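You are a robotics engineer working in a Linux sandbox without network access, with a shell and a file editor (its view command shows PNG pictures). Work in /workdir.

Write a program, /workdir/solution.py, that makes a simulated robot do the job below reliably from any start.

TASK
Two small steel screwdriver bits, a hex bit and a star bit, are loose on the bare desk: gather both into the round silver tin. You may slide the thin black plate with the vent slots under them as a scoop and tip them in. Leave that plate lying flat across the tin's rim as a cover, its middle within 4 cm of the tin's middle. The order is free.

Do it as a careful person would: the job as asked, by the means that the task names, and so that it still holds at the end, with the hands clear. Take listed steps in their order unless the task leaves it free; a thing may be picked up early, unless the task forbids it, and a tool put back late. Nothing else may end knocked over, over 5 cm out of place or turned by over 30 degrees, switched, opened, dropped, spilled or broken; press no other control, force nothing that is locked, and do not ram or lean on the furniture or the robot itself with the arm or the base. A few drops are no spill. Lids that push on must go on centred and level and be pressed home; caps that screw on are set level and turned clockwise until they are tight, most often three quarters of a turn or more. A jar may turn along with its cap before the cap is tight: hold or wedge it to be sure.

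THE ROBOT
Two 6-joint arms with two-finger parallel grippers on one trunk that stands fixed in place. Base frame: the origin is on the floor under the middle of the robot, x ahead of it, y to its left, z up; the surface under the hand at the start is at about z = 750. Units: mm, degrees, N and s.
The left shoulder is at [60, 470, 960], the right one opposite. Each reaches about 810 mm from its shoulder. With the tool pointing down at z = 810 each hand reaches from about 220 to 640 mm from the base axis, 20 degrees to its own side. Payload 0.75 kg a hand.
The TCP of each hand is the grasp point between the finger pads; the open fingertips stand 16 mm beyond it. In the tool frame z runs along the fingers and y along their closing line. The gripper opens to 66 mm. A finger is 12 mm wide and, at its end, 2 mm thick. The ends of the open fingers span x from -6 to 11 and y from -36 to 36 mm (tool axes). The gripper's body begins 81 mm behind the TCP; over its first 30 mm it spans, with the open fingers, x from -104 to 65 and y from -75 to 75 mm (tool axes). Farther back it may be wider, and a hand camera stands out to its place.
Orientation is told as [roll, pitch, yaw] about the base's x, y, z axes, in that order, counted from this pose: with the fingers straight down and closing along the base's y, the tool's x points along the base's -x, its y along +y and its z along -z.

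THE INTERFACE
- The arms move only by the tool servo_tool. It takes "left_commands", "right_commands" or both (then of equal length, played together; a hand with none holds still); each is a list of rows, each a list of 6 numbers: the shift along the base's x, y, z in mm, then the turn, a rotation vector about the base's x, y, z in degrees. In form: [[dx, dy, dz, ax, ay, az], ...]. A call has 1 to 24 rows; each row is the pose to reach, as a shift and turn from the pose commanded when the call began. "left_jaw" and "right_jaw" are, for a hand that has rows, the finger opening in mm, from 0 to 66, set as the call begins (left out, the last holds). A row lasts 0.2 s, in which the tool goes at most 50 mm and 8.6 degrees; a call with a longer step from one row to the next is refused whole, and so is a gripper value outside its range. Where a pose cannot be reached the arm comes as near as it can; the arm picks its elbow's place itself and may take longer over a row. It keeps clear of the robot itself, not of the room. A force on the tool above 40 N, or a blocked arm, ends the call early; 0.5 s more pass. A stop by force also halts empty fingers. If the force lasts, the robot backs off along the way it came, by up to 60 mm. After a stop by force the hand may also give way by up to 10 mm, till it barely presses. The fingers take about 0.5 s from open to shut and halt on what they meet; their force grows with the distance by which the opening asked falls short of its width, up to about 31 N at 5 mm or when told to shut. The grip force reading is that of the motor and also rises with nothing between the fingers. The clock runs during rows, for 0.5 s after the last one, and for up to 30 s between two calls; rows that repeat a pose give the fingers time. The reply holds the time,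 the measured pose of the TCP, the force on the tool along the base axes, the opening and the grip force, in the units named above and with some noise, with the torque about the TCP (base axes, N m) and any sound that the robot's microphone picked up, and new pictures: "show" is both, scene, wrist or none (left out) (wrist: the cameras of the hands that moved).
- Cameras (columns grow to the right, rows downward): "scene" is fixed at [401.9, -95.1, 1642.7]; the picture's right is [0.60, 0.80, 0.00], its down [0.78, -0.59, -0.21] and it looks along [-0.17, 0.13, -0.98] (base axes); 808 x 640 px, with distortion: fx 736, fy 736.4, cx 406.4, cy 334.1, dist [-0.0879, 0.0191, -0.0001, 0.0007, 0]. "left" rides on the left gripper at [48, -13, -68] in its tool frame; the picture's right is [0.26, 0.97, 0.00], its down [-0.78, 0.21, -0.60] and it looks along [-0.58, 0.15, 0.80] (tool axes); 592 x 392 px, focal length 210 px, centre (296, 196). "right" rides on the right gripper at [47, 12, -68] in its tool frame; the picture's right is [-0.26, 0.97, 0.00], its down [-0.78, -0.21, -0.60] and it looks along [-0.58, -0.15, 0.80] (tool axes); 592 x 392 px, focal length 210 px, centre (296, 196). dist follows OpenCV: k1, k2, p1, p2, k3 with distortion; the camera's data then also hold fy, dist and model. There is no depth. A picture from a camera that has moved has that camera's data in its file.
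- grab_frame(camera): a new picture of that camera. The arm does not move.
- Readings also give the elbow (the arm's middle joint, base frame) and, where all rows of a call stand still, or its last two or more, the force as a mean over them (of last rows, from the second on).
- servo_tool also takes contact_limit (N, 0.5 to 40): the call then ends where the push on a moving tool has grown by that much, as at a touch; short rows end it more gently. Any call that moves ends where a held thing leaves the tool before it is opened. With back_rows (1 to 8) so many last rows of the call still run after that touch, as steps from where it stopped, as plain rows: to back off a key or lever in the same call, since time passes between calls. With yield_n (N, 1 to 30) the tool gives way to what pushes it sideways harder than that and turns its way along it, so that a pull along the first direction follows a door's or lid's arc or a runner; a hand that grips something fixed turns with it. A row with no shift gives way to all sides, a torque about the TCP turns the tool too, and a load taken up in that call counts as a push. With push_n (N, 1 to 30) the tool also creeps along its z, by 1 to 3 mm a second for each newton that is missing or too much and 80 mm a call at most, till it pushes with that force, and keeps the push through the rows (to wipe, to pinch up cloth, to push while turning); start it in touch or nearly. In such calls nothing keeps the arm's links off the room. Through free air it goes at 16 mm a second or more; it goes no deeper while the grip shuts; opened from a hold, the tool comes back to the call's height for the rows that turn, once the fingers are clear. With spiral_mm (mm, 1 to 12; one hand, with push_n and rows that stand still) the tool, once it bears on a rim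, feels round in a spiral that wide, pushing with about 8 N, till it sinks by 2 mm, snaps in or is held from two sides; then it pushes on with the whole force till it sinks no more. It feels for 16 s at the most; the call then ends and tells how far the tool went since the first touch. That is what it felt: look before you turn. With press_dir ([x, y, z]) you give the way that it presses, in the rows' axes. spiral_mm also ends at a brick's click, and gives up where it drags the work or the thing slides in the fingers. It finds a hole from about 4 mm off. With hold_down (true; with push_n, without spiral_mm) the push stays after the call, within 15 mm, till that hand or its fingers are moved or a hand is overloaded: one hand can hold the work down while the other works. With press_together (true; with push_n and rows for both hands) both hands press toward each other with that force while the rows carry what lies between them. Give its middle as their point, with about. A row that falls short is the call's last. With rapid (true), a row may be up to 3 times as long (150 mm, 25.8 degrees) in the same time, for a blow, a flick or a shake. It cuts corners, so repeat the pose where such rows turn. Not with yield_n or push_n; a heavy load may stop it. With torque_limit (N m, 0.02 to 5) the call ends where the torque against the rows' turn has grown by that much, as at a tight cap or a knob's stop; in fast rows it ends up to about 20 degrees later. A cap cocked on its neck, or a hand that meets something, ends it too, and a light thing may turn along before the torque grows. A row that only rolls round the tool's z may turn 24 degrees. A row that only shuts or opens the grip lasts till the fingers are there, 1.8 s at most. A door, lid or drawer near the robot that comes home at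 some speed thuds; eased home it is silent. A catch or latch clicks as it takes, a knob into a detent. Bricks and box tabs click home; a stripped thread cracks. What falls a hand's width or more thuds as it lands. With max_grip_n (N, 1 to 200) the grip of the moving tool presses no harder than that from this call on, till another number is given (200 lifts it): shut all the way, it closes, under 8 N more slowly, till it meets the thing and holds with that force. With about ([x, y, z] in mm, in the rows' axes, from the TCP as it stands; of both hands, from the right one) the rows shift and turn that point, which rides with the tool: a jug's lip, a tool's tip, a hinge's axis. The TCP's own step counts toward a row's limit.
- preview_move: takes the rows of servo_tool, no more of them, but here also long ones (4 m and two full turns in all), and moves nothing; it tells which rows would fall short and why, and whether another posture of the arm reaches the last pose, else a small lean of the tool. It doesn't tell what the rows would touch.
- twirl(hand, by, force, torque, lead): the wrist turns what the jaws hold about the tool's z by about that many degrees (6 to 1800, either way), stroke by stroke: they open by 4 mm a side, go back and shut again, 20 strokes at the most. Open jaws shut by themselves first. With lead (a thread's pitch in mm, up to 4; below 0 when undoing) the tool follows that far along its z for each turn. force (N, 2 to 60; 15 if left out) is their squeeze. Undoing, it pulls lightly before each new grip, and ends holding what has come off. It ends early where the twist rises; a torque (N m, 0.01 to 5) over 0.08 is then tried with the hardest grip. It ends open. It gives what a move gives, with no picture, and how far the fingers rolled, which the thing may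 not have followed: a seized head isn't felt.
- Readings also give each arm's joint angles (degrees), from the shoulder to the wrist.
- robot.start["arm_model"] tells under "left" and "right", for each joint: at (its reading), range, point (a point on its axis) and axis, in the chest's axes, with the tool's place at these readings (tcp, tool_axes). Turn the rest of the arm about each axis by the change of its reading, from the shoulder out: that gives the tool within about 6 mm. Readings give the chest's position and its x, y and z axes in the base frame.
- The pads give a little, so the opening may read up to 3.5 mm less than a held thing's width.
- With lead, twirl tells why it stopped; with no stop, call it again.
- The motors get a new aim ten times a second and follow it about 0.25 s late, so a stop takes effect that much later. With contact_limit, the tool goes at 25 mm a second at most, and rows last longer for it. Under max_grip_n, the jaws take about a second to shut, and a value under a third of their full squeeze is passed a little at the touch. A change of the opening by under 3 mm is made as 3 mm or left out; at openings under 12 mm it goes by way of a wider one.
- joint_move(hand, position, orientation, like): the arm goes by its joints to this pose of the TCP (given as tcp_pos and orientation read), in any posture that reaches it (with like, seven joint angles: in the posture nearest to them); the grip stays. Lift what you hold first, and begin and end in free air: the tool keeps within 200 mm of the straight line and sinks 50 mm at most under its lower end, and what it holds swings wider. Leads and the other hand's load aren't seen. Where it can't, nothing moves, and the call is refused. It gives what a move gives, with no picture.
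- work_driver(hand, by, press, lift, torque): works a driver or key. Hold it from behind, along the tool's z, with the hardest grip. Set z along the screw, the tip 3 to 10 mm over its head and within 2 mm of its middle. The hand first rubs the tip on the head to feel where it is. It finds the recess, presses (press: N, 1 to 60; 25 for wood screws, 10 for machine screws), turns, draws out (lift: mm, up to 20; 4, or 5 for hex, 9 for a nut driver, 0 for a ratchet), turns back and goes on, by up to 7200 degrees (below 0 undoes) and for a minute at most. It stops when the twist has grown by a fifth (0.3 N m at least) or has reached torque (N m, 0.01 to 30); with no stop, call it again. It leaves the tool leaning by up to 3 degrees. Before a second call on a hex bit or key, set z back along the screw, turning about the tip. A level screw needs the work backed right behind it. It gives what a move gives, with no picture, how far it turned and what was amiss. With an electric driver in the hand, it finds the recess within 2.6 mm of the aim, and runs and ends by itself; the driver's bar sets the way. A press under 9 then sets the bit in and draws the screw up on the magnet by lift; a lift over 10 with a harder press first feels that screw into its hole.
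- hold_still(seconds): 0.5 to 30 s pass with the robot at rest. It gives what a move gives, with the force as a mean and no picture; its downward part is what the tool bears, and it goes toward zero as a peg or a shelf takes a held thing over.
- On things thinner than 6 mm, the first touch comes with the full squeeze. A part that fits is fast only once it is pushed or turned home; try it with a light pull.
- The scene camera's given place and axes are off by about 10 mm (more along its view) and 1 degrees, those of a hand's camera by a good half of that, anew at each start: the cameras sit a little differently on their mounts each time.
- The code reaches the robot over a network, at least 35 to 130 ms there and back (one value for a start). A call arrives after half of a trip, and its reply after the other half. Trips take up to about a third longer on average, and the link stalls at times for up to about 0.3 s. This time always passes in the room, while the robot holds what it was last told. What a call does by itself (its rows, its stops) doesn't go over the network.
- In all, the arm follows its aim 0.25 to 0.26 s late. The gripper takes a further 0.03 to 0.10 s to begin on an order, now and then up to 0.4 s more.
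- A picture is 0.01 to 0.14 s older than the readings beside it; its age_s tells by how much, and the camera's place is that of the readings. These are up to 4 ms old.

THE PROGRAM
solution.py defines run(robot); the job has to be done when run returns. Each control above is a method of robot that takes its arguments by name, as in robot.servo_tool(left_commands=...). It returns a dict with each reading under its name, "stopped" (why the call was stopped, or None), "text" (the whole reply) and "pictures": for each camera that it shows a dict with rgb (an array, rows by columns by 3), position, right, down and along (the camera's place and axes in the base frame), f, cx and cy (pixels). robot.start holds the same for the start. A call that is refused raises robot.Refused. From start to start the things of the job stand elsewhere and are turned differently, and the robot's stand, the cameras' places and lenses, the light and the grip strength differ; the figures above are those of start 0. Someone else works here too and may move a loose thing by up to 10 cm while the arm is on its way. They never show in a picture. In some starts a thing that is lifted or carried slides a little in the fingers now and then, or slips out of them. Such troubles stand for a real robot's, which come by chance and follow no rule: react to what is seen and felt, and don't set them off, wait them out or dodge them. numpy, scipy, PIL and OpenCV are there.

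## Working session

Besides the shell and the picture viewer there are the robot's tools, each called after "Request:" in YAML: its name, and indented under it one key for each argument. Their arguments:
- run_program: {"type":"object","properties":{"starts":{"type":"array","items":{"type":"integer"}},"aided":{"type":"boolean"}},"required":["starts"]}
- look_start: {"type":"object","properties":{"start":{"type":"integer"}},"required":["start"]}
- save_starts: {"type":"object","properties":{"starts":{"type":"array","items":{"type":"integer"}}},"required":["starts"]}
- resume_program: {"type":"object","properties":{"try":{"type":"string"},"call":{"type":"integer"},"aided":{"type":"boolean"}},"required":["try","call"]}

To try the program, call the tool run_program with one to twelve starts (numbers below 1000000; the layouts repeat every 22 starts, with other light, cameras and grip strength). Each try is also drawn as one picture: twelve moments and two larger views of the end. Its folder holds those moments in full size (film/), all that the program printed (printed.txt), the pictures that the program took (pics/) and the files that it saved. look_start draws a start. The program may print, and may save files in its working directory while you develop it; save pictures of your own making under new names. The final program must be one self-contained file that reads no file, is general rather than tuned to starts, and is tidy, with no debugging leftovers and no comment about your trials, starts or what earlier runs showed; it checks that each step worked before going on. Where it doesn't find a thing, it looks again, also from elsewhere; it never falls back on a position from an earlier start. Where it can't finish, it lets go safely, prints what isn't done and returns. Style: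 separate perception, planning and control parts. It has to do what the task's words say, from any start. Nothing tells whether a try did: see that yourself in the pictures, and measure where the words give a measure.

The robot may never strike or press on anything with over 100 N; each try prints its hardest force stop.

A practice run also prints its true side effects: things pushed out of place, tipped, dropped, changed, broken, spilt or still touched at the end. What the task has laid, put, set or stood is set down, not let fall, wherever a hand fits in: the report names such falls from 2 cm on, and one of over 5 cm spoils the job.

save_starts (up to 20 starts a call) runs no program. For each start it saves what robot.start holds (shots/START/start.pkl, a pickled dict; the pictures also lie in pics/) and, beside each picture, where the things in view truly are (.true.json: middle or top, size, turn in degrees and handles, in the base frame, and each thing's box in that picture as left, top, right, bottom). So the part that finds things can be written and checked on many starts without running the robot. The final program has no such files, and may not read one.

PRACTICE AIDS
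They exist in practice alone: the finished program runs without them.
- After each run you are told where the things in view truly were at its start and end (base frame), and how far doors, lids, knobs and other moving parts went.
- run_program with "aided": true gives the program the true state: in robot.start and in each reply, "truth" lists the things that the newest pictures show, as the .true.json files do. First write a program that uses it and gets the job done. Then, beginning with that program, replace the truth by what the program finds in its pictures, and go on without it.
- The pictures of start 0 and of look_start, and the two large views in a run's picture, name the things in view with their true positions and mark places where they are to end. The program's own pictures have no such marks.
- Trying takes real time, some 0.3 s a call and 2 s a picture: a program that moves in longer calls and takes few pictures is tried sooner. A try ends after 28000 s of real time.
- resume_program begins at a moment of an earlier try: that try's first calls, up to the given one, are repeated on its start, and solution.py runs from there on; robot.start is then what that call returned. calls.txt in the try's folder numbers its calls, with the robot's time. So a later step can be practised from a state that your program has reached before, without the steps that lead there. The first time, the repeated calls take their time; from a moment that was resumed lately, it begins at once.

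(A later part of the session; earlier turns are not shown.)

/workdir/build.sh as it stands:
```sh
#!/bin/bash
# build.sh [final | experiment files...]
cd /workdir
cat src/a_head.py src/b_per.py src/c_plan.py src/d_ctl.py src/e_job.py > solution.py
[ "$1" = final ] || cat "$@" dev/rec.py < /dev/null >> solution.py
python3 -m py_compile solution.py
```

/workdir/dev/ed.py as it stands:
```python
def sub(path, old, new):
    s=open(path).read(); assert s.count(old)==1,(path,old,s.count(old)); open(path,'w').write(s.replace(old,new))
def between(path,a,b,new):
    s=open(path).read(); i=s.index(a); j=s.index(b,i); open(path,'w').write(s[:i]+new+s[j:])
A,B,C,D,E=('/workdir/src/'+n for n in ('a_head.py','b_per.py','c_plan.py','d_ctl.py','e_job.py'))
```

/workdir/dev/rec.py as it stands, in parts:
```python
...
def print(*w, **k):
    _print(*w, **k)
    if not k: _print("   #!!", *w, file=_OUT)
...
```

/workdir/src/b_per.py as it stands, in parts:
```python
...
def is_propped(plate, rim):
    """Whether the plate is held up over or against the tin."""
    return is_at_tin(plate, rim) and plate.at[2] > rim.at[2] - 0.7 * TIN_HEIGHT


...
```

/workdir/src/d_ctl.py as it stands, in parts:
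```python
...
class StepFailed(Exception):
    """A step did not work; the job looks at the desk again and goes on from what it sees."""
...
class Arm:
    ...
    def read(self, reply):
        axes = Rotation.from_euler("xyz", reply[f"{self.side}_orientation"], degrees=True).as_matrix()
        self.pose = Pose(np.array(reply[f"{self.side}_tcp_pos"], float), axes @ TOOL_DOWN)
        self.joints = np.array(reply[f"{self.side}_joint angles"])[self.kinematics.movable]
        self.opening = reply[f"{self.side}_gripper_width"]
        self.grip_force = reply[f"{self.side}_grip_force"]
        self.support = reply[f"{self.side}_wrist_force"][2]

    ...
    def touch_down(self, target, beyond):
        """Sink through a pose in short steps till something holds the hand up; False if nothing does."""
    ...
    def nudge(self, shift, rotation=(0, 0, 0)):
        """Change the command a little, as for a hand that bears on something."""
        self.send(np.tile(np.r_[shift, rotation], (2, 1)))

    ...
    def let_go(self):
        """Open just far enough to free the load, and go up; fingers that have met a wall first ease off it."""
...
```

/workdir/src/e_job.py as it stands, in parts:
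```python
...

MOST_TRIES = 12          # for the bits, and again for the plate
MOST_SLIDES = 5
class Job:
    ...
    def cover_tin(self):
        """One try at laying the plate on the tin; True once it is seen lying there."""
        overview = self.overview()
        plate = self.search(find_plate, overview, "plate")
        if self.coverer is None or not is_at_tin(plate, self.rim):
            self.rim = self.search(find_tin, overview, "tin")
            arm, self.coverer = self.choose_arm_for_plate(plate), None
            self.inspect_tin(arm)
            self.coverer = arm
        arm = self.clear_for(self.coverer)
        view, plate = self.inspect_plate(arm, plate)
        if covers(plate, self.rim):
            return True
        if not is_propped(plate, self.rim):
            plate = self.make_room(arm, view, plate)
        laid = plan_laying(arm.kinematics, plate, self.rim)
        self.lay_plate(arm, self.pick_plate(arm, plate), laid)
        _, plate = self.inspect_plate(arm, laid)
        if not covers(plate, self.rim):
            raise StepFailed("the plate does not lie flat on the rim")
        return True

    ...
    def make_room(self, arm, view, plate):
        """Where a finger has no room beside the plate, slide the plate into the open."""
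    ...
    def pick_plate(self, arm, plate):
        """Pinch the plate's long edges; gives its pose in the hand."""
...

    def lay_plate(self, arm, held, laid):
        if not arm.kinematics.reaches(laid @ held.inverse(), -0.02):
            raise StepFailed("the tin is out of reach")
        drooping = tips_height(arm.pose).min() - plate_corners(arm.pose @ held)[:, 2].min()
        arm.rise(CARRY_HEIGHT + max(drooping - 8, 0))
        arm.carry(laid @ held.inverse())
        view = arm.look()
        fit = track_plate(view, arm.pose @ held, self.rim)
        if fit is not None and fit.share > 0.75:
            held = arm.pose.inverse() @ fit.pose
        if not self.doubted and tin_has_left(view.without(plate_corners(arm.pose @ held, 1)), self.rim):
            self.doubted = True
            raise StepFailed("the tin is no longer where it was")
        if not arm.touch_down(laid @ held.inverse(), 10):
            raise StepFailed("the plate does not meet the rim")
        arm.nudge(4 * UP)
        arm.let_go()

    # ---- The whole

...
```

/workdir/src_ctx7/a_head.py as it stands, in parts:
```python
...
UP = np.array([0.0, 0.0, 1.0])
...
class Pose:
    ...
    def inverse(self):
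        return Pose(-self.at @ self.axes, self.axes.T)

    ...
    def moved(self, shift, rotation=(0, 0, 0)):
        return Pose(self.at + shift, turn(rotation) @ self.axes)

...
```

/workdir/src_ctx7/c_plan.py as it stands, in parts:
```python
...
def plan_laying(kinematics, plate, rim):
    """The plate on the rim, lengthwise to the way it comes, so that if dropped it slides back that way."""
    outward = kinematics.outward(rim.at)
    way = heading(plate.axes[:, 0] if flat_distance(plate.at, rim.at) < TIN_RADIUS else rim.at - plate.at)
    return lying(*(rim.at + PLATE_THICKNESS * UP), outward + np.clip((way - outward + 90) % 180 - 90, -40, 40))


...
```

View /tmp/m.png

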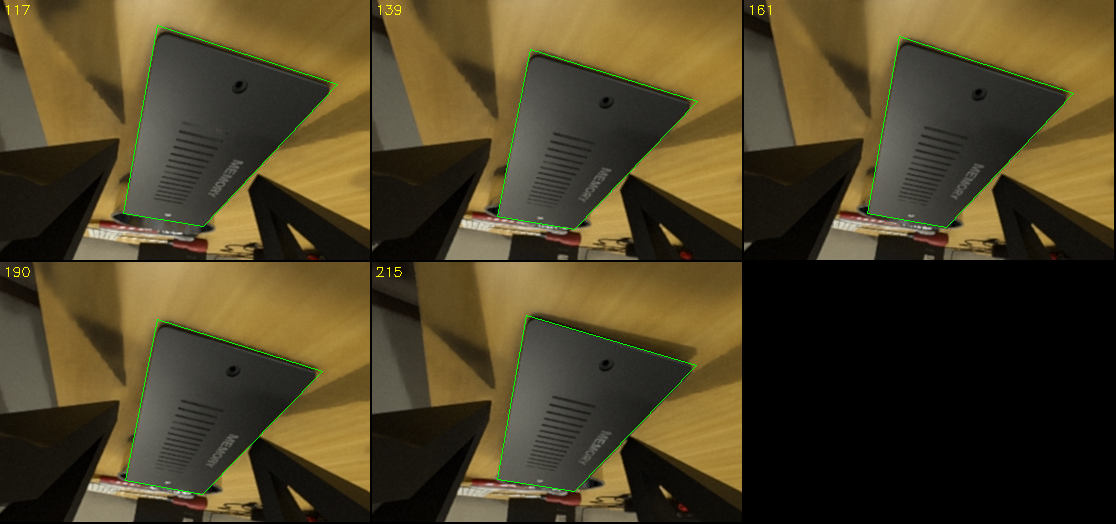

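```bash
cd /workdir && cat > /tmp/e.py <<'E'
exec(open('/workdir/dev/ed.py').read())
sub(E,'MOST_TRIES = 12 ','MOST_TRIES = 16 ')
sub(E,'''        if not is_propped(plate, self.rim):
            plate = self.make_room(arm, view, plate)
        laid = plan_laying(arm.kinematics, plate, self.rim)
        self.lay_plate(arm, self.pick_plate(arm, plate), laid)
''','''        propped = is_propped(plate, self.rim)
        if not propped:
            plate = self.make_room(arm, view, plate)
        laid = plan_laying(arm.kinematics, plate, self.rim)
        if not self.lay_plate(arm, self.pick_plate(arm, plate), laid):
            self.coverer = arm if propped else None
            raise StepFailed("the tin is not under the plate")
''')
sub(E,'''    def lay_plate(self, arm, held, laid):
''','''    def lay_plate(self, arm, held, laid):
        """Set the held plate down on the rim; False, with the plate still held, if the tin is not there."""
''')
sub(E,'''            self.doubted = True
            raise StepFailed("the tin is no longer where it was")
        if not arm.touch_down(laid @ held.inverse(), 10):
            raise StepFailed("the plate does not meet the rim")
        arm.nudge(4 * UP)
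        arm.let_go()
''','''            self.doubted = True
            return False
        if not arm.touch_down(laid @ held.inverse(), 10):
            return False
        arm.nudge(4 * UP)
        arm.let_go()
        return True
''')
E
python3 /tmp/e.py && cat > dev/tinmove.py <<'E'


# ---- experiment: believe the tin elsewhere, as if it had been moved
def _shift(self, lo, hi):
    rng = self.__dict__.setdefault("rng", np.random.default_rng(int(abs(self.robot.start["pictures"]["scene"]["position"][0]) * 1000)))
    a = rng.uniform(-1.6, 1.6); d = rng.uniform(lo, hi)
    self.rim = self.rim.moved([d * np.cos(a), d * np.sin(a), 0]); print("SHIFT", round(d), round(np.degrees(a)))
_put = Job.put_bit_in_tin
def _put2(self, arm):
    if not getattr(self, "s1", False): self.s1 = True; _shift(self, 50, 100)
    return _put(self, arm)
Job.put_bit_in_tin = _put2
_room = Job.make_room
def _room2(self, *a):
    p = _room(self, *a)
    if not getattr(self, "s2", False): self.s2 = True; _shift(self, 25, 90)
    return p
Job.make_room = _room2
E
./build.sh dev/tinmove.py
```

```text
(no output)
```

Request:
run_program:
  starts: [1021,1016,1017,1043,1019]
  aided: true

```text
start 1021: the program ran to its end; ended at 494 s after 363 calls; force stops 0; side effects: none; picture: runs/030_start1021/film.png
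truly, at the start (base frame, mm): hex bit middle [446.0, -90.0, 752.0], turned -90.0 degrees; screw tin middle [333.0, 81.0, 764.0], turned -91.0 degrees; star bit middle [416.0, 100.0, 752.0], turned -90.0 degrees; memory cover middle [350.0, 180.0, 751.0], turned -90.0 degrees; stickered netbook left touchpad button middle [452.0, 271.0, 775.0], slid to -0.0 (shut 0.0, open 1.0); stickered netbook right touchpad button middle [459.0, 231.0, 775.0], slid to -0.0 (shut 0.0, open 1.0); rubber pad middle [344.0, 53.0, 753.0], turned -6.0 degrees; dusting brush middle [418.0, -181.0, 756.0], turned 23.0 degrees; stickered netbook lid middle [548.0, 268.0, 782.0], turned to -0.0 degrees (shut 0.0, open 115.0); stickered netbook top cover middle [543.0, 267.0, 765.0], turned -80.0 degrees; plain netbook right touchpad button middle [304.0, 443.0, 775.0], slid to -0.0 (shut 0.0, open 1.0); stickered netbook middle [555.0, 269.0, 762.0], turned -80.0 degrees; toothbrush middle [442.0, -233.0, 756.0], turned 21.0 degrees; plain netbook top cover middle [365.0, 499.0, 765.0], turned -61.0 degrees; plain netbook left touchpad button middle [285.0, 478.0, 775.0], slid to -0.0 (shut 0.0, open 1.0); plain netbook middle [370.0, 502.0, 761.0], turned -61.0 degrees
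truly, at the end (base frame, mm): screw tin middle [331.0, 68.0, 764.0], turned -96.0 degrees; memory cover middle [330.0, 66.0, 778.0], turned -15.0 degrees; plain netbook top cover middle [365.0, 499.0, 765.0], turned -61.0 degrees; plain netbook middle [370.0, 502.0, 761.0], turned -61.0 degrees; spare netbook keyboard middle [385.0, -480.0, 752.0], turned -86.0 degrees; stickered netbook left touchpad button middle [452.0, 271.0, 775.0], slid to -0.0 (shut 0.0, open 1.0); stickered netbook right touchpad button middle [459.0, 231.0, 775.0], slid to -0.0 (shut 0.0, open 1.0); toothbrush middle [442.0, -233.0, 756.0], turned 21.0 degrees; dusting brush middle [418.0, -181.0, 756.0], turned 23.0 degrees; stickered netbook lid middle [548.0, 268.0, 782.0], turned to -0.0 degrees (shut 0.0, open 115.0); stickered netbook top cover middle [543.0, 267.0, 765.0], turned -80.0 degrees; stickered netbook middle [555.0, 269.0, 762.0], turned -80.0 degrees; long flat screwdriver middle [484.0, -266.0, 763.0], turned 30.0 degrees
truly, parts that move: stickered netbook left touchpad button slides from 0 (shut) to 1 (open) mm: -0 at the start, -0 to -0 on the way, -0 at the end; stickered netbook right touchpad button slides from 0 (shut) to 1 (open) mm: -0 at the start, -0 to -0 on the way, -0 at the end; stickered netbook lid turns from 0 (shut) to 115 (open) degrees: -0 at the start, -0 to -0 on the way, -0 at the end; plain netbook right touchpad button slides from 0 (shut) to 1 (open) mm: -0 at the start, -0 to -0 on the way, -0 at the end; plain netbook left touchpad button slides from 0 (shut) to 1 (open) mm: -0 at the start, -0 to -0 on the way, -0 at the end; plain netbook lid turns from 0 (shut) to 115 (open) degrees: 134.3 at the start, 134.3 to 134.3 on the way, 134.3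 at the end; power supply switch turns from -12 (shut) to 12 (open) degrees: -12 at the start, -12 to -12 on the way, -12 at the end
SHIFT 96 72
Trying again: the tin is not where it was seen.
SHIFT 87 78
Trying again: the left arm was stopped: stopped in row 3 (left hand): the held thing left the tool; the commanded pose is now the measured one.
Trying again: the left arm was stopped: stopped in row 2 (left hand): the held thing left the tool; the commanded pose is now the measured one.
Trying again: the left arm was stopped: stopped in row 8 (left hand): the held thing left the tool; the commanded pose is now the measured one.
Trying again: the left arm was stopped: stopped in row 3 (left hand): the held thing left the tool; the commanded pose is now the measured one.
Trying again: the left arm was stopped: stopped in row 8 (left hand): the held thing left the tool; the commanded pose is now the measured one.
Trying again: the plate is not where it was seen.

start 1016: the program ran to its end; ended at 252 s after 180 calls; force stops 0; side effects: none; picture: runs/030_start1016/film.png
truly, at the start (base frame, mm): hex bit middle [496.0, -40.0, 752.0], turned -90.0 degrees; screw tin middle [429.0, 39.0, 764.0], turned 28.0 degrees; star bit middle [466.0, 150.0, 752.0], turned -90.0 degrees; memory cover middle [400.0, 230.0, 751.0], turned -90.0 degrees; stickered netbook right touchpad button middle [509.0, 281.0, 775.0], slid to -0.0 (shut 0.0, open 1.0); stickered netbook left touchpad button middle [502.0, 321.0, 775.0], slid to -0.0 (shut 0.0, open 1.0); dusting brush middle [468.0, -131.0, 756.0], turned 23.0 degrees; rubber pad middle [448.0, 62.0, 753.0], turned 114.0 degrees; toothbrush middle [492.0, -183.0, 756.0], turned 21.0 degrees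; stickered netbook lid middle [598.0, 318.0, 782.0], turned to -0.0 degrees (shut 0.0, open 115.0); stickered netbook top cover middle [593.0, 317.0, 765.0], turned -80.0 degrees; stickered netbook middle [605.0, 319.0, 762.0], turned -80.0 degrees; plain netbook right touchpad button middle [354.0, 493.0, 775.0], slid to -0.0 (shut 0.0, open 1.0); long flat screwdriver middle [534.0, -216.0, 763.0], turned 30.0 degrees; plain netbook left touchpad button middle [335.0, 528.0, 775.0], slid to -0.0 (shut 0.0, open 1.0); plain netbook power button middle [528.0, 489.0, 776.0], slid to -0.0 (shut 0.0, open 1.0)
truly, at the end (base frame, mm): screw tin middle [424.0, 39.0, 764.0], turned 28.0 degrees; star bit middle [409.0, 38.0, 755.0], turned -136.0 degrees; memory cover middle [416.0, 42.0, 778.0], turned -85.0 degrees; plain netbook right touchpad button middle [354.0, 493.0, 775.0], slid to -0.0 (shut 0.0, open 1.0); plain netbook left touchpad button middle [335.0, 528.0, 775.0], slid to -0.0 (shut 0.0, open 1.0); plain netbook top cover middle [415.0, 549.0, 765.0], turned -61.0 degrees; spare netbook keyboard middle [435.0, -430.0, 752.0], turned -86.0 degrees; plain netbook middle [420.0, 552.0, 761.0], turned -61.0 degrees; stickered netbook left touchpad button middle [502.0, 321.0, 775.0], slid to -0.0 (shut 0.0, open 1.0); stickered netbook right touchpad button middle [509.0, 281.0, 775.0], slid to -0.0 (shut 0.0, open 1.0); plain netbook power button middle [528.0, 489.0, 776.0], slid to -0.0 (shut 0.0, open 1.0); toothbrush middle [492.0, -183.0, 756.0], turned 21.0 degrees; plain netbook lid middle [548.0, 622.0, 843.0], turned to 134.3 degrees (shut 0.0, open 115.0); stickered netbook top cover middle [593.0, 317.0, 765.0], turned -80.0 degrees; stickered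 netbook lid middle [598.0, 318.0, 782.0], turned to -0.0 degrees (shut 0.0, open 115.0)
truly, parts that move: stickered netbook right touchpad button slides from 0 (shut) to 1 (open) mm: -0 at the start, -0 to -0 on the way, -0 at the end; stickered netbook left touchpad button slides from 0 (shut) to 1 (open) mm: -0 at the start, -0 to -0 on the way, -0 at the end; stickered netbook lid turns from 0 (shut) to 115 (open) degrees: -0 at the start, -0 to -0 on the way, -0 at the end; plain netbook right touchpad button slides from 0 (shut) to 1 (open) mm: -0 at the start, -0 to -0 on the way, -0 at the end; plain netbook left touchpad button slides from 0 (shut) to 1 (open) mm: -0 at the start, -0 to -0 on the way, -0 at the end; plain netbook power button slides from 0 (shut) to 1 (open) mm: -0 at the start, -0 to -0 on the way, -0 at the end; plain netbook lid turns from 0 (shut) to 115 (open) degrees: 134.3 at the start, 134.3 to 134.3 on the way, 134.3 at the end; power supply switch turns from -12 (shut) to 12 (open) degrees: -12 at the start, -12 to -12 on the way, -12 at the end
SHIFT 51 5
SHIFT 85 -60
Trying again: the left arm was stopped: stopped in row 6 (left hand): the held thing left the tool; the commanded pose is now the measured one.
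Trying again: the tin is not under the plate.

start 1017: the program ran to its end; ended at 258 s after 183 calls; force stops 0; side effects: none; picture: runs/030_start1017/film.png
truly, at the start (base frame, mm): hex bit middle [446.0, -140.0, 752.0], turned -90.0 degrees; screw tin middle [377.0, -37.0, 764.0], turned -5.0 degrees; star bit middle [416.0, 50.0, 752.0], turned -90.0 degrees; memory cover middle [350.0, 130.0, 751.0], turned -90.0 degrees; rubber pad middle [406.0, -28.0, 753.0], turned 81.0 degrees; dusting brush middle [418.0, -231.0, 756.0], turned 23.0 degrees; stickered netbook right touchpad button middle [459.0, 181.0, 775.0], slid to -0.0 (shut 0.0, open 1.0); stickered netbook left touchpad button middle [452.0, 221.0, 775.0], slid to -0.0 (shut 0.0, open 1.0); toothbrush middle [442.0, -283.0, 756.0], turned 21.0 degrees; stickered netbook lid middle [548.0, 218.0, 782.0], turned to -0.0 degrees (shut 0.0, open 115.0); stickered netbook top cover middle [543.0, 217.0, 765.0], turned -80.0 degrees; stickered netbook middle [555.0, 219.0, 762.0], turned -80.0 degrees; long flat screwdriver middle [484.0, -316.0, 763.0], turned 30.0 degrees; plain netbook right touchpad button middle [304.0, 393.0, 775.0], slid to -0.0 (shut 0.0, open 1.0); plain netbook left touchpad button middle [285.0, 428.0, 775.0], slid to -0.0 (shut 0.0, open 1.0); plain netbook top cover middle [365.0, 449.0, 765.0], turned -61.0 degrees
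truly, at the end (base frame, mm): screw tin middle [376.0, -37.0, 764.0], turned -6.0 degrees; memory cover middle [376.0, -42.0, 778.0], turned -82.0 degrees; plain netbook left touchpad button middle [285.0, 428.0, 775.0], slid to -0.0 (shut 0.0, open 1.0); plain netbook right touchpad button middle [304.0, 393.0, 775.0], slid to -0.0 (shut 0.0, open 1.0); plain netbook top cover middle [365.0, 449.0, 765.0], turned -61.0 degrees; plain netbook middle [370.0, 452.0, 761.0], turned -61.0 degrees; spare netbook keyboard middle [385.0, -530.0, 752.0], turned -86.0 degrees; toothbrush middle [442.0, -283.0, 756.0], turned 21.0 degrees; dusting brush middle [418.0, -231.0, 756.0], turned 23.0 degrees; long flat screwdriver middle [484.0, -316.0, 763.0], turned 30.0 degrees; stickered netbook lid middle [548.0, 218.0, 782.0], turned to -0.0 degrees (shut 0.0, open 115.0); stickered netbook top cover middle [543.0, 217.0, 765.0], turned -80.0 degrees; stickered netbook middle [555.0, 219.0, 762.0], turned -80.0 degrees
truly, parts that move: stickered netbook right touchpad button slides from 0 (shut) to 1 (open) mm: -0 at the start, -0 to -0 on the way, -0 at the end; stickered netbook left touchpad button slides from 0 (shut) to 1 (open) mm: -0 at the start, -0 to -0 on the way, -0 at the end; stickered netbook lid turns from 0 (shut) to 115 (open) degrees: -0 at the start, -0 to -0 on the way, -0 at the end; plain netbook right touchpad button slides from 0 (shut) to 1 (open) mm: -0 at the start, -0 to -0 on the way, -0 at the end; plain netbook left touchpad button slides from 0 (shut) to 1 (open) mm: -0 at the start, -0 to -0 on the way, -0 at the end; plain netbook lid turns from 0 (shut) to 115 (open) degrees: 134.3 at the start, 134.3 to 134.3 on the way, 134.3 at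 the end; power supply switch turns from -12 (shut) to 12 (open) degrees: -12 at the start, -12 to -12 on the way, -12 at the end; voltage dial turns from 0 (shut) to 240 (open) degrees: 0 at the start, 0 to 0 on the way, 0 at the end
SHIFT 64 73
Trying again: the tin is not where it was seen.
SHIFT 25 -47
Trying again: the plate does not lie flat on the rim.

start 1043: the program ran to its end; ended at 257 s after 174 calls; force stops 0; side effects: none; picture: runs/030_start1043/film.png
truly, at the start (base frame, mm): hex bit middle [446.0, -90.0, 752.0], turned -90.0 degrees; screw tin middle [333.0, 81.0, 764.0], turned -91.0 degrees; star bit middle [416.0, 100.0, 752.0], turned -90.0 degrees; memory cover middle [350.0, 180.0, 751.0], turned -90.0 degrees; stickered netbook left touchpad button middle [452.0, 271.0, 775.0], slid to -0.0 (shut 0.0, open 1.0); rubber pad middle [344.0, 53.0, 753.0], turned -6.0 degrees; dusting brush middle [418.0, -181.0, 756.0], turned 23.0 degrees; plain netbook right touchpad button middle [304.0, 443.0, 775.0], slid to -0.0 (shut 0.0, open 1.0); stickered netbook lid middle [548.0, 268.0, 782.0], turned to -0.0 degrees (shut 0.0, open 115.0); stickered netbook top cover middle [543.0, 267.0, 765.0], turned -80.0 degrees; toothbrush middle [442.0, -233.0, 756.0], turned 21.0 degrees; plain netbook left touchpad button middle [285.0, 478.0, 775.0], slid to -0.0 (shut 0.0, open 1.0); plain netbook top cover middle [365.0, 499.0, 765.0], turned -61.0 degrees; stickered netbook middle [555.0, 269.0, 762.0], turned -80.0 degrees; plain netbook middle [370.0, 502.0, 761.0], turned -61.0 degrees; plain netbook lid middle [498.0, 572.0, 843.0], turned to 134.3 degrees (shut 0.0, open 115.0)
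truly, at the end (base frame, mm): screw tin middle [333.0, 81.0, 764.0], turned -90.0 degrees; memory cover middle [331.0, 81.0, 778.0], turned -94.0 degrees; plain netbook top cover middle [365.0, 499.0, 765.0], turned -61.0 degrees; plain netbook middle [370.0, 502.0, 761.0], turned -61.0 degrees; spare netbook keyboard middle [385.0, -480.0, 752.0], turned -86.0 degrees; stickered netbook left touchpad button middle [452.0, 271.0, 775.0], slid to -0.0 (shut 0.0, open 1.0); stickered netbook right touchpad button middle [459.0, 231.0, 775.0], slid to -0.0 (shut 0.0, open 1.0); toothbrush middle [442.0, -233.0, 756.0], turned 21.0 degrees; dusting brush middle [418.0, -181.0, 756.0], turned 23.0 degrees; stickered netbook lid middle [548.0, 268.0, 782.0], turned to -0.0 degrees (shut 0.0, open 115.0); stickered netbook top cover middle [543.0, 267.0, 765.0], turned -80.0 degrees; stickered netbook middle [555.0, 269.0, 762.0], turned -80.0 degrees; long flat screwdriver middle [484.0, -266.0, 763.0], turned 30.0 degrees
truly, parts that move: stickered netbook left touchpad button slides from 0 (shut) to 1 (open) mm: -0 at the start, -0 to -0 on the way, -0 at the end; plain netbook right touchpad button slides from 0 (shut) to 1 (open) mm: -0 at the start, -0 to -0 on the way, -0 at the end; stickered netbook lid turns from 0 (shut) to 115 (open) degrees: -0 at the start, -0 to -0 on the way, -0 at the end; plain netbook left touchpad button slides from 0 (shut) to 1 (open) mm: -0 at the start, -0 to -0 on the way, -0 at the end; plain netbook lid turns from 0 (shut) to 115 (open) degrees: 134.3 at the start, 134.3 to 134.3 on the way, 134.3 at the end; stickered netbook right touchpad button slides from 0 (shut) to 1 (open) mm: -0 at the start, -0 to -0 on the way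, -0 at the end; power supply switch turns from -12 (shut) to 12 (open) degrees: -12 at the start, -12 to -12 on the way, -12 at the end
SHIFT 78 75
Trying again: the tin is not where it was seen.
SHIFT 52 -23
Trying again: the plate is no longer where it was.

start 1019: the program ran to its end; ended at 335 s after 225 calls; force stops 0; side effects: none; picture: runs/030_start1019/film.png
truly, at the start (base frame, mm): hex bit middle [446.0, -140.0, 752.0], turned -90.0 degrees; screw tin middle [341.0, -27.0, 764.0], turned -24.0 degrees; star bit middle [416.0, 50.0, 752.0], turned -90.0 degrees; memory cover middle [350.0, 130.0, 751.0], turned -90.0 degrees; dusting brush middle [418.0, -231.0, 756.0], turned 23.0 degrees; toothbrush middle [442.0, -283.0, 756.0], turned 21.0 degrees; stickered netbook right touchpad button middle [459.0, 181.0, 775.0], slid to -0.0 (shut 0.0, open 1.0); stickered netbook left touchpad button middle [452.0, 221.0, 775.0], slid to -0.0 (shut 0.0, open 1.0); long flat screwdriver middle [484.0, -316.0, 763.0], turned 30.0 degrees; stickered netbook lid middle [548.0, 218.0, 782.0], turned to -0.0 degrees (shut 0.0, open 115.0); stickered netbook top cover middle [543.0, 217.0, 765.0], turned -80.0 degrees; plain netbook right touchpad button middle [304.0, 393.0, 775.0], slid to -0.0 (shut 0.0, open 1.0); stickered netbook middle [555.0, 219.0, 762.0], turned -80.0 degrees; charging plug middle [636.0, -210.0, 756.0], turned 8.0 degrees; plain netbook left touchpad button middle [285.0, 428.0, 775.0], slid to -0.0 (shut 0.0, open 1.0)
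truly, at the end (base frame, mm): screw tin middle [341.0, -28.0, 764.0], turned -24.0 degrees; memory cover middle [342.0, -31.0, 778.0], turned -97.0 degrees; plain netbook left touchpad button middle [285.0, 428.0, 775.0], slid to -0.0 (shut 0.0, open 1.0); plain netbook right touchpad button middle [304.0, 393.0, 775.0], slid to -0.0 (shut 0.0, open 1.0); plain netbook top cover middle [365.0, 449.0, 765.0], turned -61.0 degrees; plain netbook middle [370.0, 452.0, 761.0], turned -61.0 degrees; spare netbook keyboard middle [385.0, -530.0, 752.0], turned -86.0 degrees; plain netbook lid middle [498.0, 522.0, 843.0], turned to 134.3 degrees (shut 0.0, open 115.0); plain netbook power button middle [478.0, 389.0, 776.0], slid to -0.0 (shut 0.0, open 1.0); toothbrush middle [442.0, -283.0, 756.0], turned 21.0 degrees; dusting brush middle [418.0, -231.0, 756.0], turned 23.0 degrees; long flat screwdriver middle [484.0, -316.0, 763.0], turned 30.0 degrees; stickered netbook lid middle [548.0, 218.0, 782.0], turned to -0.0 degrees (shut 0.0, open 115.0); stickered netbook top cover middle [543.0, 217.0, 765.0], turned -80.0 degrees; stickered netbook middle [555.0, 219.0, 762.0], turned -80.0 degrees
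truly, parts that move: stickered netbook right touchpad button slides from 0 (shut) to 1 (open) mm: -0 at the start, -0 to -0 on the way, -0 at the end; stickered netbook left touchpad button slides from 0 (shut) to 1 (open) mm: -0 at the start, -0 to -0 on the way, -0 at the end; stickered netbook lid turns from 0 (shut) to 115 (open) degrees: -0 at the start, -0 to -0 on the way, -0 at the end; plain netbook right touchpad button slides from 0 (shut) to 1 (open) mm: -0 at the start, -0 to -0 on the way, -0 at the end; plain netbook left touchpad button slides from 0 (shut) to 1 (open) mm: -0 at the start, -0 to -0 on the way, -0 at the end; plain netbook lid turns from 0 (shut) to 115 (open) degrees: 134.3 at the start, 134.3 to 134.3 on the way, 134.3 at the end; plain netbook power button slides from 0 (shut) to 1 (open) mm: -0 at the start, -0 to -0 on the way, -0 at the end; power supply switch turns from -12 (shut) to 12 (open) degrees: -12 at the start, -12 to -12 on the way, -12 at the end
SHIFT 90 -6
Trying again: the tin is not where it was seen.
Trying again: the tin is not where it was seen.
SHIFT 78 -81
Trying again: the tin is not under the plate.
```

```bash
cd /workdir && cat build.sh && ./build.sh final && wc -l solution.py && python3 -m pyflakes solution.py; grep -n "open(\|pickle\|truth\|imwrite\|start [0-9]" solution.py
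```

```text
#!/bin/bash
# build.sh [final | experiment files...]
cd /workdir
cat src/a_head.py src/b_per.py src/c_plan.py src/d_ctl.py src/e_job.py > solution.py
[ "$1" = final ] || cat "$@" dev/rec.py < /dev/null >> solution.py
python3 -m py_compile solution.py
1527 solution.py
python3.13: No module named pyflakes
```

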